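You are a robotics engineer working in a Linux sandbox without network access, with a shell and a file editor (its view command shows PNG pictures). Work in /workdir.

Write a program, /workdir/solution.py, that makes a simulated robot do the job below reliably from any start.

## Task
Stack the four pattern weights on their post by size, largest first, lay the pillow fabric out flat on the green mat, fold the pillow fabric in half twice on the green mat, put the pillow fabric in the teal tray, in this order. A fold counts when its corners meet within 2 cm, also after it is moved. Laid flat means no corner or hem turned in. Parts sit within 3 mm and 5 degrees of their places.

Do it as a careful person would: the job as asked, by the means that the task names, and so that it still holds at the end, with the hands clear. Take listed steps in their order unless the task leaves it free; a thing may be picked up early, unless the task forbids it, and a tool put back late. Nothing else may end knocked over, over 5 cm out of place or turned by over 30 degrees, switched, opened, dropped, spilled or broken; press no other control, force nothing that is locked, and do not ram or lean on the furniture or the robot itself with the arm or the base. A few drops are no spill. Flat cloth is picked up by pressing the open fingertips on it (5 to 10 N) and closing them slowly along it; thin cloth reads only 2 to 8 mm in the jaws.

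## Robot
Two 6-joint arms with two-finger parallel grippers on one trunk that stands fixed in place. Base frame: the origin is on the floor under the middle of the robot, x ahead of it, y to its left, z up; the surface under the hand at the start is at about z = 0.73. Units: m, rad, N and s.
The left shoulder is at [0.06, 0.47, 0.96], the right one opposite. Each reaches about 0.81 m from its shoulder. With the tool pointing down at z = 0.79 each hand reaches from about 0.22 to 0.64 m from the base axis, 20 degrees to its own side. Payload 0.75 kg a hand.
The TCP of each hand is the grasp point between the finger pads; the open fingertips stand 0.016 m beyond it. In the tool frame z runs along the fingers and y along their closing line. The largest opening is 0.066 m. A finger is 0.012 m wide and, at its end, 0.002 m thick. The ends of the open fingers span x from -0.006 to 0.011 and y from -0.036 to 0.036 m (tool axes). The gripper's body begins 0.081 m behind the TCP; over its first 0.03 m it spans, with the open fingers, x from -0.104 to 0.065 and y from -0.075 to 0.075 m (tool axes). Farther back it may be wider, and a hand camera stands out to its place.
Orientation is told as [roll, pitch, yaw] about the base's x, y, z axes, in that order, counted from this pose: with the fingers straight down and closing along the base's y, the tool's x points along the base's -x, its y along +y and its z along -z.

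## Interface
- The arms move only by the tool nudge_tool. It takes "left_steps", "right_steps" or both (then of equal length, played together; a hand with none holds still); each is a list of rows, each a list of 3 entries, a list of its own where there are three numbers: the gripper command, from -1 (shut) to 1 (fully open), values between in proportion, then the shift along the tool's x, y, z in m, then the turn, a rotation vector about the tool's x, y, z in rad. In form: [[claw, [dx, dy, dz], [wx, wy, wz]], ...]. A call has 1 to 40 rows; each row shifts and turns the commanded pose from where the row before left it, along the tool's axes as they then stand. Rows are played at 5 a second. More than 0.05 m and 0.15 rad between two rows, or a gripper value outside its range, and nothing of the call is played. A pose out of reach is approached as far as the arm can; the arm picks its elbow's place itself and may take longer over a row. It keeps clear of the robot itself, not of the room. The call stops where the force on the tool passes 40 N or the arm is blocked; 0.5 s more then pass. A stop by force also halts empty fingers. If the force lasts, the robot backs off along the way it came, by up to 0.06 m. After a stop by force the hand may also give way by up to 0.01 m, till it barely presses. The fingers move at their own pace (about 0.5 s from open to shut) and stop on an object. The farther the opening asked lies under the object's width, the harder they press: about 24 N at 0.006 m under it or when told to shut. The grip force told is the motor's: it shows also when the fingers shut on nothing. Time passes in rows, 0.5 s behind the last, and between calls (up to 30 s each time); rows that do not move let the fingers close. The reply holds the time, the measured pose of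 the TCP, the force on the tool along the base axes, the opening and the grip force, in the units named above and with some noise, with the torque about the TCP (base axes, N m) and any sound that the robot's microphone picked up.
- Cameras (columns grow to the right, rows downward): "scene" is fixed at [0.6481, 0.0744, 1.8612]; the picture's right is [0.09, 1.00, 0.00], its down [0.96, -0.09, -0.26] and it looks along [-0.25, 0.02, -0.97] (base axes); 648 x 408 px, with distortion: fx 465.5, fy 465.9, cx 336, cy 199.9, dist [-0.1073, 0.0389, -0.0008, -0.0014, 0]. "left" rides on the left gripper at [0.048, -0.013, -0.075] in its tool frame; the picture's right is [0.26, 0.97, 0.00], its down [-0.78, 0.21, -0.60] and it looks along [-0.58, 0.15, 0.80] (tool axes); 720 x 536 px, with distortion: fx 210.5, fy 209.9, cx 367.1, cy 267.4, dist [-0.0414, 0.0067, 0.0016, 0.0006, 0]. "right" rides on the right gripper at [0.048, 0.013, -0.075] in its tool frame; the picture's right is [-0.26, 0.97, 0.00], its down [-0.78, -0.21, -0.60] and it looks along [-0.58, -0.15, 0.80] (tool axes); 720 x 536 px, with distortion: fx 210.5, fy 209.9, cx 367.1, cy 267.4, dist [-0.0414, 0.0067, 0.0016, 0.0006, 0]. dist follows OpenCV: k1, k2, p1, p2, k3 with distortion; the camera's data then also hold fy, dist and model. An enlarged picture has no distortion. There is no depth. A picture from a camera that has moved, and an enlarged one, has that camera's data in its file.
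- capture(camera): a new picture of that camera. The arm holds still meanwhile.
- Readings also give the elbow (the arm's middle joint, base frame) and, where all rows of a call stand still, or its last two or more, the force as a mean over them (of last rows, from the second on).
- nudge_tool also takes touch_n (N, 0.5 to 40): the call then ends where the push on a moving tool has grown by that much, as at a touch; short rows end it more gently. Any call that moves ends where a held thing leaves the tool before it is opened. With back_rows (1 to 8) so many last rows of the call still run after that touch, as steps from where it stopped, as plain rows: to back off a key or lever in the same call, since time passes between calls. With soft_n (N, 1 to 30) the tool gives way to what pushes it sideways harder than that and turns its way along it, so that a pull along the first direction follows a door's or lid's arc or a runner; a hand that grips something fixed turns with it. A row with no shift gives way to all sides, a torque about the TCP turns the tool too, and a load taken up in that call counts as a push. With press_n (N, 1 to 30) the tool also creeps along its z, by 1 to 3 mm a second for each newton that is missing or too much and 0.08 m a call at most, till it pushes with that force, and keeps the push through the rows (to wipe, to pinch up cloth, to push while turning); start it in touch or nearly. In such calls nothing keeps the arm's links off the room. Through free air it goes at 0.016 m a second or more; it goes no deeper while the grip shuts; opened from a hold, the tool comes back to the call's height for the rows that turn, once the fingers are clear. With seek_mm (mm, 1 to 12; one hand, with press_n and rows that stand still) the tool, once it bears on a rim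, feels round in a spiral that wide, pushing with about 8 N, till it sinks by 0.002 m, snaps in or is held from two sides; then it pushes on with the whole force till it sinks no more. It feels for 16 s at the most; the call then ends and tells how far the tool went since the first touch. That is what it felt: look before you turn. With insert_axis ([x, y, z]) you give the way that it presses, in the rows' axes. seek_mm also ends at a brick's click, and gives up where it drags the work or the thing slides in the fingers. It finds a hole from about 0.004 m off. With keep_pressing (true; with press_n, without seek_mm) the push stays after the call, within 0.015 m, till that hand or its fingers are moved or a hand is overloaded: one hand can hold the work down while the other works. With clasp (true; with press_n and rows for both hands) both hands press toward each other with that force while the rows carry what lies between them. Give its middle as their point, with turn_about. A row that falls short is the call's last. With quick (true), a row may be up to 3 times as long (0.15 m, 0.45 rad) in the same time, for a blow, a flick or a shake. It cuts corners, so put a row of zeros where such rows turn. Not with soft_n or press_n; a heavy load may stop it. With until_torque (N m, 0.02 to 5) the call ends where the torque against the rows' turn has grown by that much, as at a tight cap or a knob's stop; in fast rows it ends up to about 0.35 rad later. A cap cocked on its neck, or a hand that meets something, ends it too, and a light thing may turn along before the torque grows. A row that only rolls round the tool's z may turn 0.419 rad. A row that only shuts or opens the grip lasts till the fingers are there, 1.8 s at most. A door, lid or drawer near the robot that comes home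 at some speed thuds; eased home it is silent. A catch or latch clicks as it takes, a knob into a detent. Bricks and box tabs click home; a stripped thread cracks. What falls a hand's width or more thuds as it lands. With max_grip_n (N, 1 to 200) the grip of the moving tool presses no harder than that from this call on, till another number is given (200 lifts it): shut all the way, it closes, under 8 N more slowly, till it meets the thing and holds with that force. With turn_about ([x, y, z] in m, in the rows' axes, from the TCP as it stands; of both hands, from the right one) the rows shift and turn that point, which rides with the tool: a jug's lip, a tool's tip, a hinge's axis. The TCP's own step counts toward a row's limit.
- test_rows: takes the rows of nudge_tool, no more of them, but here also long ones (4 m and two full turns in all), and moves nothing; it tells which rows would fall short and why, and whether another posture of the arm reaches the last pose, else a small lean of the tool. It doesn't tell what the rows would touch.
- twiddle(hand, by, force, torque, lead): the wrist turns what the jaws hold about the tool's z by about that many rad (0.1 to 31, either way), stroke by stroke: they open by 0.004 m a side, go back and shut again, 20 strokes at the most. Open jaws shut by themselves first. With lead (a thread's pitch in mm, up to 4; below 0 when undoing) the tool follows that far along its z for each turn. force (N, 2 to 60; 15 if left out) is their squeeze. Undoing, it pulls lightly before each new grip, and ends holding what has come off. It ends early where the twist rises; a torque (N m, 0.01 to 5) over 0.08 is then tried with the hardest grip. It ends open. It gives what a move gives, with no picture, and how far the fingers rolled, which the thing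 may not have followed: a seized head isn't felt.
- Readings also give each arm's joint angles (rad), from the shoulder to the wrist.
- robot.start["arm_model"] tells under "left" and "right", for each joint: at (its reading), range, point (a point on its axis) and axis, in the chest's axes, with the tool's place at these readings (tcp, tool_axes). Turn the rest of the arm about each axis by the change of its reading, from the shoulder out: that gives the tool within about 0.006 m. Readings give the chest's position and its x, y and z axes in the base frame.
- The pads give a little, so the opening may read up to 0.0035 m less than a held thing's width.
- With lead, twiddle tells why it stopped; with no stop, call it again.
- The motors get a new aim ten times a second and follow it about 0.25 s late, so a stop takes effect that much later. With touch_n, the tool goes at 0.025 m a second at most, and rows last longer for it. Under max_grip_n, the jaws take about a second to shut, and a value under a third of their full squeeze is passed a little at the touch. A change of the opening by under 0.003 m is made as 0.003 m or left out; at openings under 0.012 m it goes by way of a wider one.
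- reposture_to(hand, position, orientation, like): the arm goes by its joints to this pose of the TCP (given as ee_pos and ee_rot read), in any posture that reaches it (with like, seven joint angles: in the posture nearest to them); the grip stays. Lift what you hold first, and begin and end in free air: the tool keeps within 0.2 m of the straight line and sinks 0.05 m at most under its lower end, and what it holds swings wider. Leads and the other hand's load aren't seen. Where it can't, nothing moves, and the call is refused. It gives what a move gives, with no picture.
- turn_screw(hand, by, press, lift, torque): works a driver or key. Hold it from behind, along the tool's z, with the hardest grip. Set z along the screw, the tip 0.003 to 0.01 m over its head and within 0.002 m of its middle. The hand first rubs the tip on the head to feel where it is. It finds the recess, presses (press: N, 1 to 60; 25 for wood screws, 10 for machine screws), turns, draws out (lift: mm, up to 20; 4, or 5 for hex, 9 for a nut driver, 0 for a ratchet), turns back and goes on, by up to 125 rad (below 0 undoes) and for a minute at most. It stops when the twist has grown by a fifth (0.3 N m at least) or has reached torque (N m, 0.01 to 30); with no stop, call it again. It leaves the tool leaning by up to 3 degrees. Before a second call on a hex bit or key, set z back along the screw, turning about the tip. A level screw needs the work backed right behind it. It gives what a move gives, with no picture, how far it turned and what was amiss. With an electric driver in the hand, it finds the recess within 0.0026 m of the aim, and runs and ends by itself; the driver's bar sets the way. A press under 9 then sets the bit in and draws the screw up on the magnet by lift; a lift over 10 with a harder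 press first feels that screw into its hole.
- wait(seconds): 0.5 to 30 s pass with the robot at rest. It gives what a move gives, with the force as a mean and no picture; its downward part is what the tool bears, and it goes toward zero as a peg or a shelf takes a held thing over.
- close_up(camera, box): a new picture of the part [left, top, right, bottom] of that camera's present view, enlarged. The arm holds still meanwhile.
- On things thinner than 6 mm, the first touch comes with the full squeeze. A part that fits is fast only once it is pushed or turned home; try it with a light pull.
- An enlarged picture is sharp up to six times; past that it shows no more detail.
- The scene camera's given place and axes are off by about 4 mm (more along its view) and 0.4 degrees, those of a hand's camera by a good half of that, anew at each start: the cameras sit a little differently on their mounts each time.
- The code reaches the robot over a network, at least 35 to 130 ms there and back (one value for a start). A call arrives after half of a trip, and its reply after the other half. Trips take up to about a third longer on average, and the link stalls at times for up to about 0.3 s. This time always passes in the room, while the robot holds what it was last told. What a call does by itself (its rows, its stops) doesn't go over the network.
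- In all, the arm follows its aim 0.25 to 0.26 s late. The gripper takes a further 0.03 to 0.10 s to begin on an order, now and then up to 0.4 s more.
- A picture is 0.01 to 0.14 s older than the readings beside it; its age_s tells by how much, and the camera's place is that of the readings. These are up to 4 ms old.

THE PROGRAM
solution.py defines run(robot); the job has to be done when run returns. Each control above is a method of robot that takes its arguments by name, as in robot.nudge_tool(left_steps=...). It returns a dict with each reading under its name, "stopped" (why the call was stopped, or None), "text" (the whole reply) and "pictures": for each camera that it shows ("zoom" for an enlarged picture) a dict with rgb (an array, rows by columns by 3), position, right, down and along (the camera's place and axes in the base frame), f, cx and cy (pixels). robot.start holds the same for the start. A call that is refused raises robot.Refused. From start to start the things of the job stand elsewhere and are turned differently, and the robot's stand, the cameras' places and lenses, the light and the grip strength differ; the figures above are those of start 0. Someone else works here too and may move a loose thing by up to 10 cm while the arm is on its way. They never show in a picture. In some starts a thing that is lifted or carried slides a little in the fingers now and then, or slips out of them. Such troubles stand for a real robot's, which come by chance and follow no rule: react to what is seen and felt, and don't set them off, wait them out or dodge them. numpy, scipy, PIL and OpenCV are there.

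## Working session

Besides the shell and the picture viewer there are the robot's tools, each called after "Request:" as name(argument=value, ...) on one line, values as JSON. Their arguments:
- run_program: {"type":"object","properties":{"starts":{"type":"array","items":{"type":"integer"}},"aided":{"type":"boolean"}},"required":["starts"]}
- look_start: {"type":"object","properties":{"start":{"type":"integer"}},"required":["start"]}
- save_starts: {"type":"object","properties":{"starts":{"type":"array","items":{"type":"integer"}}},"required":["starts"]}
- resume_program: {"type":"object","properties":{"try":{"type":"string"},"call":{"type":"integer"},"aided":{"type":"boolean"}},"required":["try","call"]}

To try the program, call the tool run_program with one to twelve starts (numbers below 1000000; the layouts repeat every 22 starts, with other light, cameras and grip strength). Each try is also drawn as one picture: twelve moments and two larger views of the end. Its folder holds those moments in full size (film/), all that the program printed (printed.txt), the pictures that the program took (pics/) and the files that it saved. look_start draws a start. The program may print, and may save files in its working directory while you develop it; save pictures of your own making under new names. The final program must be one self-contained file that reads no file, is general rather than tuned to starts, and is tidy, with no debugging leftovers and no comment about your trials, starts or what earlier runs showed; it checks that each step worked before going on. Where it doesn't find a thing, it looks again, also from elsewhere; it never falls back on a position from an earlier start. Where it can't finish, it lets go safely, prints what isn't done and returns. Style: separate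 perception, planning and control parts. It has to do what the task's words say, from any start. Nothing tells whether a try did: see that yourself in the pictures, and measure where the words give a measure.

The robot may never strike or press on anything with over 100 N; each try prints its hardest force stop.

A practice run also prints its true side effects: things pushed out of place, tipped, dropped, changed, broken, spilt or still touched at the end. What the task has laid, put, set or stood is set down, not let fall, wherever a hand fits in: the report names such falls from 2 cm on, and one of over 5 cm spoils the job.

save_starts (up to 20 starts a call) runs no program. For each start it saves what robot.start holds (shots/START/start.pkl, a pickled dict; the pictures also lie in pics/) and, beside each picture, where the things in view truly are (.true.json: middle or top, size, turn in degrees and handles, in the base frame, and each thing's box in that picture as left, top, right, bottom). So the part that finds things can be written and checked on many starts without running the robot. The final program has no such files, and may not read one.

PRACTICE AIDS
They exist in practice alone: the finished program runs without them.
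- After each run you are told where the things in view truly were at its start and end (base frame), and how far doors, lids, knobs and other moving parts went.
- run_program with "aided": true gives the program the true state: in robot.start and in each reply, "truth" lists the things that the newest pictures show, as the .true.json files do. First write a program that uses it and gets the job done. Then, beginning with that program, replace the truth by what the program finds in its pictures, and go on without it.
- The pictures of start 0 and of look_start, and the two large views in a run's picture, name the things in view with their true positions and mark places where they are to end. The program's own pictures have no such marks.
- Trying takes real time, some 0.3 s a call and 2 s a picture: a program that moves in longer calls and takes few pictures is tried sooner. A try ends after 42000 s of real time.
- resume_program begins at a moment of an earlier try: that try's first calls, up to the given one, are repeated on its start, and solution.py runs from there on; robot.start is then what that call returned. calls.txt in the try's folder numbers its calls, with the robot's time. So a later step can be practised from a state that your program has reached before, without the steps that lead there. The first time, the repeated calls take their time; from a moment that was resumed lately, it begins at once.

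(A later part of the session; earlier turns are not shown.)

```bash
cd /workdir; cat e29.py; cat e32.py; cat dev.py
```

```text
def again(rig,table,tag):
    park(rig); seen=look_at_fabric(rig,table); cg(tag); return seen
def folds(rig,table,seen):
    if seen.area>0.1:
        for _ in range(2):
            gaps(); line=max(seen.DIAGONALS,key=seen.shortfall)
            if seen.shortfall(line)<0.009: break
            stroke(rig,table,plan_stretch(seen,line)); park(rig); seen=look_at_fabric(rig,table)
        gaps(); KEEP['figure']=np.mean([seen.corner_print(k) for k in range(4)],0); spot=plan_spot(table)
        fold_in_half(rig,table,seen,FIRST_FOLD,Rectangle(spot.place((0.06,0)),None,0.),1); seen=again(rig,table,'F1')
    if seen.box.size[1]>0.3:
        swivel(rig,plan_strip_turn(rig.arms,table,seen.box),STROKING_JAWS); seen=again(rig,table,'SW')
    if seen.area>0.055:
        fold_in_half(rig,table,seen,SECOND_FOLD._replace(**V),Rectangle(np.array([0.445+0.1*KEEP['way'],0.]),None,0.),KEEP['way']); seen=again(rig,table,'F2')
    if seen.area>0.042 or KEEP.get('stop'): return
    survey(rig,table); tray=table.vessels['teal tray'].outline
    if seen.box.size[0]>seen.box.size[1]:
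        swivel(rig,plan_packet_turn(rig.arms,table,seen.box._replace(yaw=seen.box.yaw-np.pi/2),tray._replace(middle=tray.place((0,-0.31)))),FULL_OPENING); seen=again(rig,table,'SW2')
    put_in_tray(rig,table,seen); seen=again(rig,table,'END')
def main(robot):
    rig,table=resumed(robot); log('NOTE',V); KEEP.update({k:V.pop(k,0) for k in ('stop','way')}); globals().update(V.pop('G',{})); folds(rig,table,look_at_fabric(rig,table))
def main(robot):
    rig,table=resumed(robot); log('NOTE',{k:v for k,v in V.items() if k!='T'}); seen=look_at_fabric(rig,table); way=V.get('way',-1); KEEP['tsign']=-way
    fold=SECOND_FOLD._replace(insets=(0.0,0.0)); ends=plan_crease(rig.arms,table,seen,fold); along=unit((ends['left'].point-ends['right'].point)[:2]); ahead=-leftward(along)
    opening=dict(zip(HANDS,V.get('w',(0.048,0.048))))
    grips={h:plan_pinch(rig.arms[h],table,ends[h].point[:2]-way*b*ahead-SIDE[h]*i*along,-SIDE[h]*along,opening[h],0.0,-SIDE[h]*l*along)[0] for h,b,i,l in zip(HANDS,V['bias'],V.get('insets',(0.018,0.038)),V.get('lean',(0.6,0.6)))}
    travel(rig,grips,0.048); rig.set_jaws(opening); press_down(rig,grips,V.get('push',16.))
    rig.set_jaws(dict.fromkeys(HANDS,FABRIC_GRIP),rows=6)
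    rig.move({hand: raised(grip, 0.04) for hand, grip in grips.items()}, speed=0.1)
    for h in HANDS: log('PINCHED', h, rig.opening(h))
    goal=Rectangle(np.array([0.44+0.115*way,0.0]),None,0.); drop=0.206
    crease = grips["left"].point - grips["right"].point; swing = turn((goal.yaw - bearing(-leftward(crease[:2]))) * UP)
    rig.move({h:raised(grips[h],drop+0.03) for h in HANDS},speed=0.12)
    for k,T in enumerate(V['T']):
        def at(short,height,share=1,tilt=1):
            st=held_across(goal,-way*short,length(crease)-0.002+T.get('span',0),height)
            return {h:Pose(st[h]+SIDE[h]*tilt*T.get('tilt',0)/2*UP,turn(np.array([0,way*share*r,0]))@swing@grips[h].axes) for h,r in zip(HANDS,T.get('roll',(0,0)))}
        def go(S,**kw): rig.move({h:[s[h] for s in S] for h in HANDS},**kw)
        go([at(drop+0.04,drop+0.02)],speed=0.15,rest=2); rig.hand_view('left'); cg('hang')
        go([at(drop-0.05,drop-0.025),at(0.035,0.025,1,0),at(0.0,0.008,1,0)],speed=T.get('speed',0.12),rest=1); rig.hand_view('left'); modes(str(T).replace(' ',''))
    unscoop(rig,HANDS,way*goal.axes[:,0],0.03); park(rig); look_at_fabric(rig,table); cg(); modes('END')


# ---------------------------------------------------------------- development hooks
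import pickle, time, base64, zlib, traceback
np.set_printoptions(precision=4, suppress=True, linewidth=220)
_LOG = open('log.txt', 'w'); _VIEWS = []; _T0 = time.time()
def log(*a): print(f'[{Spy.n} {Spy.t:.0f}s {time.time()-_T0:.0f}r]', *a, file=_LOG, flush=True)
class Spy:
    n = 0; t = 0.; truth = {}; rig = None; states = {}
    def __init__(s, robot): s._r = robot; s.start = robot.start; s.Refused = robot.Refused; Spy.truth = {t['name']: t for t in robot.start.get('truth', [])}
    def __getattr__(s, name):
        def call(**kw):
            Spy.n += 1
            r = getattr(s._r, name)(**kw); Spy.t = r.get('t', Spy.t)
            Spy.truth.update({t['name']: t for t in r.get('truth', [])})
            extra = [l for l in r['text'].split('\n') if not l.startswith(('t:', 'left_', 'right_', 'chest', 'left joints', 'right joints', 'taken', 'stops so far')) and 'of its own' not in l]
            if extra: log('   >>', name, extra)
            if Spy.rig is not None:
                d = {k: v for k, v in Spy.rig.__dict__.items() if k in ('command', 'aim', 'lead', 'jaws', 'reading', 'adrift')}
                if 't' in r: d['reading'] = r
                d['reading'] = {k: v for k, v in d['reading'].items() if k not in ('pictures', 'truth', 'text', 'arm_model')}
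                d['command'] = {h: tuple(p) for h, p in d['command'].items()}
                Spy.states[Spy.n] = pickle.dumps(d)
            return r
        return call
def _spy_view(name):
    plain = getattr(Rig, name)
    def f(self, *a, **k):
        v = plain(self, *a, **k)
        _VIEWS.append(dict(n=Spy.n, kind=name, hand=a[0] if a and isinstance(a[0], str) else None, pose=tuple(v.pose), focal=v.focal, centre=v.centre, distortion=v.distortion,
                           png=cv2.imencode('.png', v.rgb)[1], tips={h: tuple(self.tip(h)) for h in HANDS}, opening={h: self.opening(h) for h in HANDS}, truth=dict(Spy.truth)))
        return v
    setattr(Rig, name, f)
_spy_view('hand_view'); _spy_view('scene_view')
_plain_init = Rig.__init__
def _init(self, robot): _plain_init(self, robot); Spy.rig = self
Rig.__init__ = _init
def where(rig, *hands):
    for h in hands or HANDS:
        t, g = rig.tip(h), rig.goal(h)
        log('  ', h, t.point, 'err', (1000 * (t.point - g.point)).round(1), np.degrees(turn_vector(t.axes @ g.axes.T)).round(1), 'F', rig.reading[h + '_wrist_force'], 'o', rig.opening(h), 'q', rig.angles(h).round(2))
def fab():
    f = Spy.truth.get('pillow fabric')
    if f: log('   fabric', f['own_corners'], 'open', f['lies_open'], 'top', f['top_z'], {k: v for k, v in f.items() if k not in ('name', 'corners', 'own_corners', 'lies_open', 'top_z', 'centre')}); return np.array(f['own_corners'])
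def off_truth(name, p):
    name = {0.058: 'large', 0.05: 'medium', 0.042: 'small', 0.034: 'tiny'}[name] + ' pattern weight' if not isinstance(name, str) else {'basket': 'remnant basket', 'weight tray': 'pattern weight tray'}.get(name, name)
    if name in Spy.truth and 'off' in KEEP: return 'off', (1000 * (p - KEEP['off'][:2] - Spy.truth[name]['centre'][:2])).round(1).tolist(), Spy.truth[name]['centre'][2]
KEEP = {}
def restore(robot):
    D = pickle.loads(zlib.decompress(base64.b64decode(STATE)))
    key = lambda r: np.r_[r['t'], r['left_ee_pos'], r['right_ee_pos']]
    d = min(D, key=lambda d: np.abs(key(pickle.loads(d['state'])['reading']) - key(robot.start)).sum()); Spy.which = D.index(d) if 0 else [x is d for x in D].index(True)
    log('resumed', d['name'], d['n'], key(pickle.loads(d['state'])['reading']) - key(robot.start))
    real = robot.start; robot.start = d['start']
    for p in robot.start['pictures'].values(): p['rgb'] = np.zeros(p['rgb'], np.uint8)
    rig = Rig(robot); rig.__dict__.update(pickle.loads(d['state'])); rig.command = {h: Pose(*p) for h, p in rig.command.items()}
    for h in HANDS: rig.arms[h].errors = d['errors'][h]
    rig.scene.pose = Pose(*d['scene']); Spy.n = d['n']; KEEP.update(d['keep'])
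    return rig, Rectangle(*KEEP['mat'])
def run(robot):
    spy = Spy(robot)
    try: main(spy)
    except BaseException: log(traceback.format_exc()); print(traceback.format_exc()[-600:])
    rig = Spy.rig; st = dict(spy.start); st['pictures'] = {c: {**p, 'rgb': p['rgb'].shape} for c, p in st['pictures'].items()}
    pickle.dump(dict(start=st, states=Spy.states, errors={h: rig.arms[h].errors for h in HANDS}, scene=tuple(rig.scene.pose), keep=KEEP), open('state.pkl', 'wb'))
    pickle.dump(_VIEWS, open('views.pkl', 'wb')); log('end')
FOCALS=[465,328,323,335,377,316,358,452,301,287,336,358,420,373,321,294,409,330,454,510,494,323]
def variant(rig, starts):
    return int(np.argmin([abs(FOCALS[s] + 0.5 - rig.scene.focal[0]) for s in starts]))
def true_obstacles():
    out = []; off = KEEP['off'][:2]
    for name, size, h in (('teal tray', None, 0.04), ('remnant basket', None, 0.06), ('pattern weight tray', None, 0.012), ('weight post', 0.088, 0.012), ('weight post', 0.05, 0.084)):
        t = Spy.truth.get(name)
        if t: out.append(Obstacle(Rectangle.around(Rectangle(np.array(t['centre'][:2]) + off, np.array([size, size] if size else t['size'][:2]), 0 if size else np.radians(t['yaw'])).corners), h))
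        else: log('no truth of', name)
    return out
def gaps():
    if not Spy.truth: return
    C = np.array(Spy.truth['pillow fabric']['own_corners']); D = 1000 * length(C[:, None] - C[None]); log('   GAPS', [int(D[a, b]) for a, b in ((0, 1), (1, 2), (2, 3), (3, 0), (0, 2), (1, 3))])

def held_corners(rig):
    if not Spy.truth: return ''
    C=np.array(Spy.truth['pillow fabric']['own_corners'])+KEEP['off']
    return ' '.join(f"{h[0]}{np.argmin(d)}:{1000*d.min():.0f}" for h in HANDS for d in [length(C-rig.tip(h).point)])
def tip_error(rig,h,tip):
    if not Spy.truth: return tip
    C=np.array(Spy.truth['pillow fabric']['own_corners'])+KEEP['off']; k=np.argmin(C[:,2]); top=rig.tip(OTHER[h]).point
    return str((1000*(top[2]-C[:,2])).round().astype(int).tolist()).replace(' ','')+('None' if tip is None else str((1000*(tip-C[k])@turn(bearing(rig.arms[h].outward(top))*UP)).round().astype(int).tolist()).replace(' ',''))
def which_corner(tip):
    if not Spy.truth: return ''
    d=length(TC()-tip.place); return f'c{np.argmin(d)}:{1000*d.min():.0f}'
def TC(): return np.array(Spy.truth['pillow fabric']['own_corners'])[:,:2]+KEEP['off'][:2]
def cg(tag=''):
    if not Spy.truth: return
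    C=np.array(Spy.truth['pillow fabric']['own_corners']); C=1000*(C-[0,0,.73]); D=length(C[:,None]-C[None])
    if D.max()>200: k=1+np.argmin(D[0,1:]); a,b=[i for i in (1,2,3) if i!=k]; out=[np.r_[(C[j]-C[i])[:2],C[j,2]].round().astype(int).tolist() for p in sorted([(0,k),(a,b)],key=lambda p:C[p[0],1]) for i,j in [sorted(p,key=lambda i:C[i,2])]]
    else: out=[int(D.max())]+(C-[*C[:,:2].mean(0),0]).round().astype(int).tolist()
    log('NOTE',tag+str(out).replace(' ',''))
def mark():
    if Spy.truth: C=np.array(Spy.truth['pillow fabric']['own_corners']); k=sorted(np.argsort(C[:,2])[:2],key=lambda i:C[i,1]); KEEP['mark']=(k,C[k,:2])
def moved():
    if Spy.truth: k,B=KEEP['mark']; log('NOTE mv'+str((1000*(np.array(Spy.truth['pillow fabric']['own_corners'])[k,:2]-B)).round().astype(int).tolist()).replace(' ',''))
def top_error(place):
    if not Spy.truth: return ''
    C=np.array(Spy.truth['pillow fabric']['own_corners'])+KEEP['off']; k=np.argmax(C[:,2]-(length(C[:,:2]-place)>0.06))
    return str((1000*(place-C[k,:2])).round().astype(int).tolist()).replace(' ','')
def resumed(robot):
    rig,mat=restore(robot); table=Table(mat); view=rig.scene_view()
    for name,t in (('teal tray','teal tray'),('basket','remnant basket'),('weight tray','pattern weight tray')):
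        table.see_vessel(view,name,np.array(Spy.truth[t]['centre'][:2]) if t in Spy.truth else np.array([.65,.33]),0.1)
    survey(rig,table); return rig,table
def polar(tag):
    f=Spy.truth['pillow fabric']; C=1000*np.array(f['own_corners']); m=C[:,:2].mean(0); r=unit(m-1000*np.array(f['centre'][:2]))
    P=(C[:,:2]-m)@np.array([r,leftward(r)]).T; s=lambda v:str(v.round().astype(int).tolist()).replace(' ','')
    log('NOTE',tag,int(length(C[:,None]-C[None]).max()),'r'+s(P[:,0]),'t'+s(P[:,1]),'z'+s(C[:,2]-730))
def modes(tag):
    if not Spy.truth: return
    f=Spy.truth['pillow fabric']; C=1000*np.array(f['own_corners']); m=C[:,:2].mean(0); r=unit(m-1000*np.array(f['centre'][:2]))
    P=(C[:,:2]-m)@np.array([r,leftward(r)*KEEP.get('tsign',1)]).T; s=lambda v:str(v.round().astype(int).tolist()).replace(' ','')
    M=np.array([[1,-1,-1,1],[-1,-1,1,1],[1,-1,1,-1]])/2   # half c0c3 - c1c2, inner - outer, skew
    log('NOTE',tag,int(length(C[:,None]-C[None]).max()),'r'+s(M@P[:,0])+'t'+s(M@P[:,1])+'z%d'%(C[:,2].max()-730))
```

```bash
cd /workdir; cat src/00_head.py src/20_fabric_view.py
```

```text
"""Stack the pattern weights on their post, then spread, fold and put away the pillow fabric.

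Parts, in order: geometry, perception (pictures to places), planning (places to
hand poses), control (hand poses to robot calls) and the job that ties them up.

All places are told in the base frame as pinned to the cutting mat: its inch grid
is the target against which the scene camera and both arms are calibrated.
"""
import re
from collections import namedtuple
from itertools import product

import cv2
import numpy as np
from scipy import ndimage
from scipy.interpolate import interp1d
from scipy.optimize import least_squares
from scipy.spatial.transform import Rotation

HANDS = ("left", "right")
OTHER = {"left": "right", "right": "left"}
SIDE = {"left": 1.0, "right": -1.0}
TABLE_Z = 0.73
GRID_PITCH = 0.0254
MAT_SIZE = np.array([0.42, 0.52])
FULL_OPENING = 0.066
FINGERTIP = np.array([0.003, 0.0, 0.0155])  # from the TCP, in tool axes
FABRIC_SIZE = np.array([0.31, 0.435])
WEIGHT_DIAMETERS = (0.058, 0.050, 0.042, 0.034)
WEIGHT_THICKNESS = 0.014
WEIGHT_HOLE = 0.011
WEIGHT_UNDER_TIPS = 0.0025  # how far a held weight stands out below the fingertips
POST_BASE_DIAMETER = 0.09
POST_BASE_HEIGHT = 0.012
POST_HEIGHT = 0.084
TRAVEL_HEIGHT = 0.125
PINCH_PUSH = 9.0
SCOOP_PUSH = 17.0
FABRIC_GRIP = 0.002  # the opening that holds the fabric without creasing it for good
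AIR_GRIP = 0.0008  # the opening that holds a single corner
STROKING_JAWS = 0.006
PLEAT_WIDTH = 0.048  # how much of a hem a pinch gathers
HEM_SPAN = 0.35  # between two hands that hold a long hem taut by its gathered ends
SCOOP_RUN_UP = 0.008  # how far outside a hem the outer finger is set down
SCOOP_BITE = 0.038
LAYER = 0.001
TOOL_DOWN = np.diag([-1.0, 1.0, -1.0])
UP = np.array([0.0, 0.0, 1.0])


class StepFailed(Exception):
    """A step of the job cannot be completed."""


class Mishap(Exception):
    """The fabric has not gone as meant, and has to be taken up afresh."""


# ======================================================================== geometry

Pose = namedtuple("Pose", "point axes")


def turn(vector):
    """Rotation matrix of a rotation vector."""
    return cv2.Rodrigues(np.asarray(vector, float))[0]


def turn_vector(matrix):
    return Rotation.from_matrix(matrix).as_rotvec()


def length(vectors):
    return np.linalg.norm(vectors, axis=-1)


def unit(vectors):
    return np.asarray(vectors) / np.maximum(length(vectors), 1e-9)[..., None]


def bearing(vector):
    return float(np.arctan2(vector[1], vector[0]))


def wrapped(angle):
    return (angle + np.pi) % (2 * np.pi) - np.pi


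def heading(angle):
    return np.stack([np.cos(angle), np.sin(angle)], -1)


def leftward(vector):
    """A plane vector turned by a quarter turn."""
    return np.array([-vector[1], vector[0]])


def above(places, height=0.0):
    """Points at a height over the table."""
    places = np.asarray(places, float)[..., :2]
    return np.concatenate([places, np.full_like(places[..., :1], TABLE_Z + height)], -1)


def blend(first, second, share):
    swing = turn_vector(first.axes.T @ second.axes)
    return Pose(first.point + share * (second.point - first.point), first.axes @ turn(share * swing))


class Rectangle(namedtuple("Rectangle", "middle size yaw")):
    """A rectangle on the table; its first axis is the one nearer to the base's x."""

    @classmethod
    def around(cls, places):
        middle, size, degrees = cv2.minAreaRect(np.float32(places[:, :2] * 1000))
        quarters = round(degrees / 90)
        size = size[::-1] if quarters % 2 else size
        return cls(np.array(middle) / 1000, np.array(size) / 1000, np.radians(degrees - 90 * quarters))

    @property
    def axes(self):
        return np.array([heading(self.yaw), leftward(heading(self.yaw))]).T

    @property
    def corners(self):
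        return self.place(np.array([[-1, -1], [1, -1], [1, 1], [-1, 1]]) * self.size / 2)

    @property
    def diagonals(self):
        """The directions in which the corners point."""
        return heading(self.yaw + np.pi / 4 * np.array([-3, -1, 1, 3]))

    def grown(self, margin):
        return self._replace(size=self.size + 2 * margin)

    def place(self, local):
        return self.middle + np.asarray(local) @ self.axes.T

    def local(self, places):
        return (np.asarray(places)[..., :2] - self.middle) @ self.axes

    def depth(self, places):
        """How far places lie inside the outline; negative outside."""
        return (self.size / 2 - np.abs(self.local(places))).min(-1)


def tint(rgb):
    """How far colours lie from green toward magenta: about 0 for grey, and the same in light and shade."""
    light = np.log(cv2.GaussianBlur(np.float32(rgb), (0, 0), 1.0) + 12)
    return light @ np.float32([1, -2, 1])


def orange_coloured(rgb):
    hue, saturation, _ = hue_saturation_value(rgb)
    return (hue > 5) & (hue < 28) & (saturation > 0.4) & (tint(rgb) > 0.13)


def print_of(rgb):
    """The print's figure: high on its lavender leaves, low on its orange ground."""
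    light = np.log(np.float32(rgb) + 12)
    return cv2.GaussianBlur(light[..., 2] - light[..., 0], (0, 0), 1.5)


def fabric_patches(top):
    """The parts of a map that show the orange and lavender print, largest first."""
    _, saturation, value = hue_saturation_value(top.rgb)
    tints, orange = tint(top.rgb), orange_coloured(top.rgb)
    if top.area(orange) < 2e-4:
        return []
    bright = value > 0.4 * np.median(value[orange])
    printed = (tints > np.median(tints[orange]) - 0.27) & (bright | (saturation > 0.35))
    printed &= cv2.dilate(np.uint8(orange & bright), top.disc(0.036)) > 0
    return top.patches(top.opened(top.closed(printed, 0.003), 0.003), 4e-4)


Tip = namedtuple("Tip", "place inward angle")


def hem_corners(right, left, way):
    """The corners at the ends of a far (1) or a near (-1) hem, by the hand on their side."""
    across = unit(left - right)
    return {hand: Tip(place, unit(way * leftward(across) - SIDE[hand] * across), np.pi / 2)
            for hand, place in (("right", right), ("left", left))}


class Silhouette:
    """The fabric's outline on the table."""

    SPACING = 0.002
    HEMS = {-1: (0, 3), 1: (1, 2)}  # the near and the far one, as lines from a right corner to a left one
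    DIAGONALS = ((0, 2), (1, 3))
    OPEN_CORNER = 0.026  # the most bluntness that an open corner shows

    def __init__(self, top, patch):
        self.top = top
        self.area = top.area(patch)
        self.middle = top.places[patch].mean(0)
        rim = ndimage.gaussian_filter1d(top.outline(patch), 1.5, axis=0, mode="wrap")
        run = np.r_[0, np.cumsum(length(np.diff(rim, axis=0)))]
        self.rim = np.stack([np.interp(np.arange(0, run[-1], self.SPACING), run, part) for part in rim.T], -1)
        self.box = Rectangle.around(self.rim)

    def depth(self, place):
        """How far a place lies inside the outline; negative outside."""
        return cv2.pointPolygonTest(np.float32(self.rim), (float(place[0]), float(place[1])), True)

    def stretch(self, place, distance):
        """The rim from a place on for some way: anticlockwise, or back if the distance is negative."""
        steps = np.arange(int(abs(distance) / self.SPACING) + 1) * int(np.sign(distance))
        return self.rim[(np.argmin(length(self.rim - place)) + steps) % len(self.rim)]

    def tip_at(self, place):
        ahead, behind = (unit(self.stretch(place, way)[-1] - place) for way in (0.045, -0.045))
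        angle = (bearing(behind) - bearing(ahead)) % (2 * np.pi)
        return Tip(place, heading(bearing(ahead) + angle / 2), angle)

    def tip_toward(self, direction):
        return self.tip_at(self.rim[np.argmax(self.rim @ direction)])

    def tips(self):
        """The outline's pointed places, anticlockwise."""
        angles = np.array([self.tip_at(place).angle for place in self.rim])
        sharpest = angles == ndimage.minimum_filter1d(angles, 31, mode="wrap")
        return [self.tip_at(place) for place in self.rim[sharpest & (angles < 2.3)]]

    def corners(self):
        """The four outermost tips: near right, far right, far left, near left."""
        return [self.tip_toward(outward) for outward in self.box.diagonals]

    def nearest(self, place):
        return self.rim[np.argmin(length(self.rim - place[:2]))]

    def rim_toward(self, direction):
        """Where a line from the middle leaves the outline."""
        return self.rim[np.argmax(unit(self.rim - self.middle) @ direction)]

    def hem(self, way):
        """The corners of the far (1) or the near (-1) hem, by the hand on their side."""
        return hem_corners(*(self.corners()[index].place for index in self.HEMS[way]), way)

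    def bluntness(self, place, outward):
        """How broad a corner's very end is: a corner that is turned in or under ends in a straight edge."""
        end = self.rim[length(self.rim - place) < 0.05] - place
        ways = heading(bearing(outward) + np.linspace(-0.2, 0.2, 5))
        return max(np.ptp(end[end @ way > (end @ way).max() - 0.003] @ leftward(way)) for way in ways)

    def corner_print(self, index):
        """The print in a corner by the millimetre, from 4 mm inside its hems on; rows run along the long one."""
        hems = [self.stretch(self.corners()[index].place, way * (-1) ** index)[12:] for way in (-0.07, 0.07)]
        axes = np.array([unit(hem[-1] - hem[0]) for hem in hems])
        normals = leftward(axes.T).T
        meeting = np.linalg.lstsq(normals, np.sum(normals * np.mean(hems, axis=1), axis=1), rcond=None)[0]
        return print_of(self.top.sample(meeting + 0.001 * np.moveaxis(np.mgrid[4:50, 4:50], 0, -1) @ axes))

    def open_corners(self):
        """Which corners lie open. The print is mirrored, so an open corner shows the same figure as another."""
        prints = [self.corner_print(index) for index in range(4)]
        likeness = [max(cv2.matchTemplate(other, own[3:-3, 3:-3], cv2.TM_CCOEFF_NORMED).max()
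                        for other in prints if other is not own) for own in prints]
        bluntness = [self.bluntness(corner.place, outward) for corner, outward in zip(self.corners(), self.box.diagonals)]
        return (np.array(likeness) > 0.55) & (np.array(bluntness) < self.OPEN_CORNER)

    def shortfall(self, line):
        """By how much two corners lie nearer to each other than on the flat fabric."""
        flat, corners = Rectangle(self.middle, FABRIC_SIZE, 0.0).corners, self.corners()
        return length(flat[line[0]] - flat[line[1]]) - length(corners[line[0]].place - corners[line[1]].place)

    def disorder(self, way):
        """Zero for a far (1) or near (-1) hem that lies at full length with open corners, and more the worse it lies."""
        line = self.HEMS[way]
        return 0.03 * np.sum(~self.open_corners()[list(line)]) + max(self.shortfall(line) - 0.02, 0)

    def deepest_dent(self):
        """How far the rim falls back behind the straight lines from corner to corner."""
        places = np.array([corner.place for corner in self.corners()])
        return max(-self.depth(place) for place in np.linspace(places, np.roll(places, 1, axis=0), 30).reshape(-1, 2))

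    def is_spread(self):
        return self.area > 0.09 and min(map(self.shortfall, self.HEMS.values())) < 0.075

    def is_flat(self):
        return (self.area > 0.972 * FABRIC_SIZE.prod() and self.open_corners().all() and self.deepest_dent() < 0.017
                and max(self.shortfall((index - 1, index)) for index in range(4)) < 0.02)


def tip_near(view, tip, spread=0.022):
    """A tip of the fabric as a closer picture shows it, and whether it lies open; as it was, if it is not to be seen."""
    top = TopView(view, tip.place, 0.13, 0.001, 0.002)
    for patch in fabric_patches(top)[:1]:
        seen = Silhouette(top, patch)
        near = seen.rim[length(seen.rim - tip.place) < spread]
        if len(near):
            place = near[np.argmin(near @ tip.inward)]
            log('blunt', seen.bluntness(place, -tip.inward))  #dev
            return tip._replace(place=place), seen.bluntness(place, -tip.inward) < seen.OPEN_CORNER
    return tip, False


def upper_corner(top, figure, corner):
    """Where the uppermost layer ends near a corner of the folded fabric, whose long hems run across the table,
    by the figure that the print shows in a corner; None if that figure is not there."""
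    edges = sorted(bearing(corner.inward) + np.array([-np.pi / 4, np.pi / 4]), key=lambda edge: abs(np.cos(edge)))
    matches = []
    for skew in np.linspace(-0.3, 0.3, 11):
        places = corner.place + 0.001 * np.moveaxis(np.mgrid[-12:95, -12:95], 0, -1) @ heading(edges + skew)
        scores = cv2.matchTemplate(print_of(top.sample(places))[4:, 4:], figure, cv2.TM_CCOEFF_NORMED)
        matches.append((scores.max(), places[np.unravel_index(np.argmax(scores), scores.shape)]))
    score, place = max(matches, key=lambda match: match[0])
    log('NOTE ncc', round(float(score), 2), top_error(place))  #dev
    return place if score > 0.65 else None


def fabric_extent(view):
    """A rectangle around the fabric, wherever it is on the table; None if it is not to be seen."""
    top = TopView(view, (0.5, 0.0), 0.75, 0.002, 0.02)
    patches = [patch for patch in fabric_patches(top) if top.area(patch) > 0.004]
    return Rectangle.around(top.outline(patches[0])) if patches else None


# The lowest point of hanging fabric, and the bearing along which the fabric lies flat just above it.
HangingTip = namedtuple("HangingTip", "point plane")


def hanging_tip(views, region, heights):
    """The lowest tip of fabric that hangs over a region, between two heights, as all the pictures
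    allow it; None if none hangs there."""
    step = 0.003
    local = np.array(list(product(*(np.arange(-half, half + step / 2, step) for half in region.size / 2))))
    points = np.array([above(region.place(local), height) for height in np.arange(*heights, step)])
    masks = [cv2.erode(cv2.dilate(255 * np.uint8(orange_coloured(view.rgb)), np.ones((13, 13))), np.ones((9, 9)))
             for view in views]
    filled = np.all([view.sample(points, mask) > 127 for view, mask in zip(views, masks)], axis=0)
    levels = np.nonzero(filled.any(1))[0]
    levels = max(np.split(levels, 1 + np.nonzero(np.diff(levels) * step > 0.025)[0]), key=len)
    if len(levels) * step < 0.015:
        return None
    lowest, body = points[levels[0]][filled[levels[0]]][0], points[filled]
    end = body[(length(body - lowest) < 0.05) & (body[:, 2] < lowest[2] + 0.023), :2]
    middle = body[length(body - lowest) < 0.025, :2].mean(0)
    sights = np.array([bearing(middle - view.pose.point[:2]) for view in views])
    widths = np.ptp(end @ leftward(heading(sights).T), axis=0)
    planes = np.linspace(0, np.pi, 36, endpoint=False)
    misfit = length(0.004 + 0.044 * np.abs(np.sin(planes[:, None] - sights)) - widths)
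    return HangingTip(np.r_[middle, lowest[2]], planes[np.argmin(misfit)])
```

```bash
cd /workdir; cat src/50_rig.py src/55_hands.py; cat e18.py e23.py e33.py
```

```text
# ========================================================================= control

class Rig:
    """The robot, moved by true fingertip poses and seen through calibrated cameras."""

    ROWS_A_SECOND = 5
    ROWS_A_CALL = 40
    # Friction leaves each joint about this far behind its command (rad), and weight this far beyond.
    LAG = np.array([0.003, 0.010, 0.008, 0.002, 0.003, 0.004])
    DROOP = np.array([0.0, 0.010, 0.008, 0.0, 0.0, 0.0])

    def __init__(self, robot):
        self.robot = robot
        self.reading = start = robot.start
        chest = Pose(np.array(start["chest position"]), np.array(start["chest axes"]).T)
        self.arms = {hand: ArmModel(start["arm_model"][hand], chest) for hand in HANDS}
        self.cameras = {name: View(start["pictures"][name]) for name in ("scene", *HANDS)}
        self.scene = self.cameras["scene"]
        self.command = {hand: self.read_pose(hand) for hand in HANDS}
        self.aim = {hand: self.angles(hand) for hand in HANDS}
        self.lead = {hand: np.zeros(6) for hand in HANDS}
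        self.jaws = {hand: FULL_OPENING for hand in HANDS}
        self.adrift = set(HANDS)
        for hand, arm in self.arms.items():
            tool, camera = self.read_pose(hand), self.cameras[hand].pose
            arm.mount = Pose((camera.point - tool.point) @ tool.axes - FINGERTIP, tool.axes.T @ camera.axes)

    # ---- readings

    def read_pose(self, hand):
        axes = Rotation.from_euler("xyz", self.reading[hand + "_ee_rot"]).as_matrix() @ TOOL_DOWN
        return Pose(np.array(self.reading[hand + "_ee_pos"]), axes)

    def angles(self, hand):
        """The joint angles, refined by the pose reading, which has more digits."""
        arm = self.arms[hand]
        told = np.array(self.reading[hand + "_joint angles"])[arm.JOINTS]
        refined, miss = arm.solve(self.read_pose(hand), told, arm.read_pose, ease=0.0)
        return refined if miss < 3e-4 else told

    def tip(self, hand):
        return self.arms[hand].tip_pose(self.angles(hand))

    def goal(self, hand):
        """The fingertip pose last asked for."""
        return self.arms[hand].tip_pose(self.aim[hand])

    def miss(self, hand):
        return np.clip(self.goal(hand).point - self.tip(hand).point, -0.006, 0.006)

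    def opening(self, hand):
        return self.reading[hand + "_opening"]

    def holds(self, hand):
        return self.jaws[hand] < self.opening(hand) - 0.0012

    def push(self, hand):
        """How hard the hand bears down."""
        return self.reading[hand + "_wrist_force"][2]

    # ---- cameras

    def view(self, camera, around):
        """A camera's whole picture, or an enlarged one of the part around some points."""
        if around is None:
            view = View(self.robot.capture(camera=camera)["pictures"][camera])
        else:
            box = self.cameras[camera].box_around(around)
            view = View(self.robot.close_up(camera=camera, box=box)["pictures"]["zoom"])
        view.pose = self.cameras[camera].pose
        return view

    def hand_view(self, hand, around=None):
        self.cameras[hand].pose = self.arms[hand].camera_pose(self.angles(hand))
        return self.view(hand, around)

    def scene_view(self, around=None):
        return self.view("scene", around)

    # ---- motion

    def move(self, paths, speed=0.2, jaws=None, rest=0, **options):
        """Lead the fingertips of one or both hands through poses, in step; False if stopped on the way."""
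        arms = [self.arms[hand] for hand in paths]
        rows = [np.array([self.aim[hand] for hand in paths])]
        for goals in zip(*([path] if isinstance(path, Pose) else path for path in paths.values())):
            rows.extend(plan_leg(arms, rows[-1], goals, speed / self.ROWS_A_SECOND))
        return self.follow(dict(zip(paths, np.swapaxes(rows[1:] + rows[-1:] * rest, 0, 1))), jaws, **options)

    def steer(self, hand, pose, speed=0.06):
        """Move to a pose, aiming past it by as much as the hand has missed its last goal."""
        return self.move({hand: Pose(pose.point + self.miss(hand), pose.axes)}, speed)

    def set_jaws(self, jaws, rows=1, rest=0, **options):
        """Open or shut the jaws, evenly over some rows, with the arms still."""
        return self.play({hand: [self.command[hand]] * (rows + rest) for hand in jaws}, jaws, rows, **options)

    def follow(self, tracks, jaws=None, **options):
        """Play joint tracks, commanding each joint ahead of its aim by what friction holds it back."""
        for hand in sorted(self.adrift.intersection(tracks)):
            if self.goal(hand).point[2] > TABLE_Z + 0.025:
                self.anchor(hand, self.aim[hand])
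        commands = {hand: [] for hand in tracks}
        for hand, track in tracks.items():
            for angles in track:
                self.lead[hand] = np.clip(self.lead[hand] + 3 * (angles - self.aim[hand]), -self.LAG, self.LAG)
                self.aim[hand] = angles
                commands[hand].append(self.arms[hand].read_pose(angles + self.lead[hand] - self.DROOP))
        return self.play(commands, jaws or {}, **options)

    def swing(self, hand, pose):
        """Go to a pose in free air by the joints: rows cannot lead the wrist through its straight posture."""
        if not self.anchor(hand, self.arms[hand].solve(pose, self.aim[hand] * [1, 1, 1, 0, 1, 0])[0]):
            raise Mishap("an arm cannot take its posture")

    def anchor(self, hand, angles):
        """Set an arm's command outright. Rows are relative to it, and it is unknown at first and after a stop."""
        pose = self.arms[hand].read_pose(angles - self.DROOP)
        orientation = Rotation.from_matrix(pose.axes @ TOOL_DOWN).as_euler("xyz")
        try:
            self.reading = self.robot.reposture_to(hand=hand, position=pose.point.tolist(),
                                                   orientation=orientation.tolist(),
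                                                   like=np.insert(angles, 2, 0.0).tolist())
        except self.robot.Refused:
            log('NOTE REFUSED', traceback.format_exc()[-200:].strip().splitlines()[-1])  #dev
            return False
        self.command[hand], self.aim[hand] = pose, angles
        self.adrift.discard(hand)
        return True

    def play(self, commands, jaws, jaw_rows=None, **options):
        """Go through commanded TCP poses; False if stopped by force or by the end of the reach.

        Soft things that settle in the jaws also end a call, so the rest is then played on."""
        total = len(next(iter(commands.values())))
        widths = {hand: np.interp(np.arange(total) + 1, [0, jaw_rows or total],
                                  [self.jaws[hand], jaws.get(hand, self.jaws[hand])]) for hand in commands}
        self.jaws.update(jaws)
        done = 0
        while done < total:
            rows, origins = self.rows_for(commands, widths, done)
            self.reading = self.robot.nudge_tool(**rows, **options)
            if not self.reading["stopped"] and "out of reach" not in self.reading["text"]:
                done = origins[-1] + 1
                continue
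            log('STOP', self.reading["stopped"])  #dev
            self.adrift.update(HANDS)
            settled = re.search(r"row (\d+).*left the tool", self.reading["text"])
            for hand in commands if settled else HANDS:
                self.command[hand] = self.arms[hand].read_pose(self.angles(hand) - self.DROOP)
            if not settled:
                for hand in HANDS:
                    self.aim[hand], self.lead[hand] = self.angles(hand), np.zeros(6)
                return False
            done = origins[min(int(settled[1]), len(origins)) - 1]
        return True

    def rows_for(self, commands, widths, first):
        """The rows of one call, from a given pose on, and the pose that each row leads toward."""
        rows, origins = {hand + "_steps": [] for hand in commands}, []
        for index in range(first, len(next(iter(commands.values())))):
            legs = {hand: (self.command[hand], poses[index]) for hand, poses in commands.items()}
            parts = 1 + int(max(max(length(end.point - begin.point) / 0.0495,
                                    length(turn_vector(begin.axes.T @ end.axes)) / 0.149)
                                for begin, end in legs.values()))
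            if len(origins) + parts > self.ROWS_A_CALL:
                break
            origins += [index] * parts
            for (hand, leg), part in product(legs.items(), range(1, parts + 1)):
                last, pose = self.command[hand], blend(*leg, part / parts)
                rows[hand + "_steps"].append([float(np.clip(2 * widths[hand][index] / FULL_OPENING - 1, -1, 1)),
                                              ((pose.point - last.point) @ last.axes).round(7).tolist(),
                                              turn_vector(last.axes.T @ pose.axes).round(7).tolist()])
                self.command[hand] = pose
        return rows, origins


def travel(rig, poses, opening=None, rest=0):
    """Go over everything on the table to above the given poses."""
    paths = {}
    for hand, pose in poses.items():
        paths[hand] = [end if end.point[2] > TABLE_Z + TRAVEL_HEIGHT else Pose(above(end.point, TRAVEL_HEIGHT), end.axes)
                       for end in (rig.goal(hand), pose)]
    return rig.move(paths, speed=0.23, jaws=None if opening is None else dict.fromkeys(poses, opening), rest=rest)


def carry(rig, table, facings, stations, speed=0.2, rest=0):
    """Lead the hands that hold the fabric through stations."""
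    if not rig.move(plan_carry(rig.arms, table, facings, stations), speed, rest=rest):
        raise Mishap("a hand was stopped on its way")


def press_down(rig, poses, push=PINCH_PUSH):
    """Set the fingertips of one or both hands down with a push. The soft arms creep aside under it, and are led back."""
    if max(rig.goal(hand).point[2] - pose.point[2] for hand, pose in poses.items()) > 0.025:
        rig.move({hand: raised(pose, 0.012) for hand, pose in poses.items()})
    aims = {hand: Pose(pose.point + rig.miss(hand) - push / 5000 * UP, pose.axes) for hand, pose in poses.items()}
    for stiffness in (3000, 1500, 1200, 1200):
        arrived = rig.move(aims, speed=0.06)
        where(rig, *aims)  #dev
        aims = {hand: raised(shifted(aim, (poses[hand].point - rig.tip(hand).point)[:2]), (rig.push(hand) - push) / stiffness)
                for hand, aim in aims.items() if not push - 3 < rig.push(hand) < push + 6}
        if not (arrived and aims):
            return


def sweep(rig, ends, opening):
    """Draw fingertips that bear on the fabric along the table to their ends."""
    for _ in range(2):
        rig.move({hand: shifted(rig.goal(hand), end - rig.tip(hand).point[:2]) for hand, end in ends.items()},
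                 speed=0.04, jaws=dict.fromkeys(ends, opening))
        where(rig)  #dev
    [rig.hand_view(h) for h in ends if KEEP.get('peek')]  #dev


def lift_off(rig, hands):
    rig.move({hand: Pose(rig.tip(hand).point + 0.07 * UP, rig.goal(hand).axes) for hand in hands}, speed=0.15)


def gather(rig, hand, pose):
    """Take hold of the uppermost fold of a heap: a bunch of folds would tangle in the jaws."""
    for height in np.arange(0.031, 0.0, -0.008):
        rig.set_jaws({hand: HEAP_BITE.opening})
        rig.move({hand: raised(pose, height)}, speed=0.12)
        where(rig, hand); rig.hand_view(hand)  #dev
        rig.set_jaws({hand: AIR_GRIP}, rows=4)
        log('PINCHED', hand, rig.opening(hand))  #dev
        if rig.opening(hand) > 0.0015:
            break
    rig.move({hand: raised(pose, height + 0.03)}, speed=0.1)
    rig.hand_view(hand)  #dev


def pinch(rig, hand, pose):
    """Gather a pleat of the uppermost layer between the fingertips; tells where they were set down."""
    press_down(rig, {hand: pose})
    grip = rig.tip(hand)
    rig.set_jaws({hand: FABRIC_GRIP})
    rig.move({hand: raised(pose, 0.035)}, speed=0.1)
    log('PINCHED', hand, rig.opening(hand)); rig.hand_view(hand)  #dev
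    return grip


def scoop(rig, table, edge, inward):
    """Take all layers at an edge of the packet with the left hand."""
    pose, cost = plan_scoop(rig.arms["left"], table, edge, inward)
    if cost > 10:
        raise Mishap("the packet is out of reach")
    travel(rig, {"left": pose}, SCOOP_BITE + SCOOP_RUN_UP)
    press_down(rig, {"left": pose}, SCOOP_PUSH)
    rig.set_jaws({"left": FABRIC_GRIP}, rows=9)
    rig.move({"left": raised(pose, 0.04)}, speed=0.1)
    log('PINCHED left', rig.opening('left')); rig.hand_view('left')  #dev


def let_go(rig, hands, opening):
    """Open the jaws and draw the fingers straight up."""
    rig.set_jaws(dict.fromkeys(hands, opening))
    lift_off(rig, hands)


def unpinch(rig, table, grips, corners):
    """Set the held corners of a hem down in their places.

    The hands come down toward each other, so that the loose ends trail out behind them and are not
    turned under. The opening fingers then draw the pleats out flat."""
    across = unit(corners["left"].place - corners["right"].place)
    ends = {hand: plan_release(rig.arms[hand], table, grips[hand], corners[hand]) for hand in HANDS}
    rig.move({hand: raised(shifted(end, -0.008 * SIDE[hand] * across), 0.02) for hand, end in ends.items()}, speed=0.12)
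    pleats = {hand: end for hand, end in ends.items() if grips[hand] is not HANGING_GRIP}
    press_down(rig, {hand: shifted(end, -0.034 * SIDE[hand] * across) for hand, end in pleats.items()})
    for hand, end in pleats.items():
        sweep(rig, {hand: end.point[:2] + 0.003 * SIDE[hand] * across}, PLEAT_WIDTH)
    lift_off(rig, pleats)
    for hand in set(ends) - set(pleats):
        rig.move({hand: raised(ends[hand], 0.004)}, speed=0.1)
        let_go(rig, [hand], FULL_OPENING)


def unscoop(rig, hands, outward, opening):
    """Let go of a scooped hem by drawing the outer fingers away, so that it falls outward."""
    rig.move({hand: shifted(rig.goal(hand), opening / 2 * outward) for hand in hands}, 0.04, dict.fromkeys(hands, opening))
    lift_off(rig, hands)


def swivel(rig, paths, opening):
    """Turn folded fabric on the mat under the fingertips."""
    starts = {hand: path[0] for hand, path in paths.items()}
    travel(rig, starts, opening)
    press_down(rig, starts, 12.0)
    rig.move({hand: [Pose(pose.point + rig.goal(hand).point - path[0].point, pose.axes) for pose in path[1:]]
              for hand, path in paths.items()}, speed=0.06)
    where(rig)  #dev
    lift_off(rig, paths)
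    rig.move({hand: shifted(rig.goal(hand), -0.08 * rig.arms[hand].outward(path[-1].point)) for hand, path in paths.items()})


def stroke(rig, table, strokes, push=PINCH_PUSH):
    """Shift the fabric under the fingertips of one or both hands; a stroke tells a place and a shift."""
    plans = {hand: plan_stroke(rig.arms[hand], table, *path) for hand, path in strokes.items()}
    poses = {hand: pose for hand, (pose, _) in plans.items()}
    if max(cost for _, cost in plans.values()) < 10 and travel(rig, poses, STROKING_JAWS):
        press_down(rig, poses, push)
        sweep(rig, {hand: rig.tip(hand).point[:2] + shift for hand, (_, shift) in strokes.items()}, STROKING_JAWS)
        lift_off(rig, strokes)


def main(robot):
    rig=Rig(robot); table=Table(calibrate(rig)); park(rig); survey(rig,table); stack_weights(rig,table); park(rig); rig.scene_view()
    P=np.array(Spy.truth['weight post']['centre'])
    log('NOTE',[( (1000*(np.array(Spy.truth[n+' pattern weight']['centre'])-[*P[:2],0.73])).round(1).tolist()) for n in ('large','medium','small','tiny')])
def main(robot):
    rig=Rig(robot); table=Table(calibrate(rig)); tried=[]; KEEP['limit']=260; KEEP['peek']=1
    while Spy.t<260:
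        try:
            KEEP['mark']=None; seen=spread_out(rig,table,tried); log('NOTE FLAT',round(Spy.t))
            folds(rig,table,seen); break
        except Mishap as e:
            log('NOTE MISHAP',e); set_down(rig,table)
        except StepFailed as e: log('NOTE FAILED',e); break
def folds(rig,table,seen):
    figure=KEEP['figure']=np.mean([seen.corner_print(k) for k in range(4)],0)
    fold_lengthwise(rig,table,seen); park(rig); survey(rig,table); seen=look_at_fabric(rig,table); moved(); cg('F1')
    for c in seen.hem(-1).values(): upper_corner(seen.top,figure,c)
    fold_across(rig,table,seen,'right'); park(rig); survey(rig,table); seen=look_at_fabric(rig,table); moved(); cg('F2'); upper_corner(seen.top,figure,seen.hem(-1)['left'])
    put_in_tray(rig,table,seen); park(rig); seen=look_at_fabric(rig,table); cg('END'); upper_corner(seen.top,figure,seen.hem(-1)['left'])
def main(robot):
    rig,table=resumed(robot); seen=look_at_fabric(rig,table); c=seen.corners(); ahead=unit(c[1].place-c[0].place); inward=leftward(ahead); arm=rig.arms['right']
    def peek():
        p=plan_pinch(arm,table,c[0].place+0.12*ahead-0.06*inward,inward,0.044,0.0,0.8*inward)[0]; rig.move({'right':raised(p,0.03)},rest=2); rig.hand_view('right')
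    for k,s in enumerate((0.06,0.075,0.09,0.148,0.163,0.178)):
        pose=plan_pinch(arm,table,seen.nearest(c[0].place+s*ahead)+0.003*inward,inward,0.044,0.0)[0]
        if not k: travel(rig,{'right':pose},0.044); peek()
        rig.move({'right':raised(pose,0.03)}); press_down(rig,{'right':pose},20.); rig.hand_view('right') if k in (0,4) else 0; rig.move({'right':raised(pose,0.03)})
    peek(); park(rig); look_at_fabric(rig,table); cg()
```

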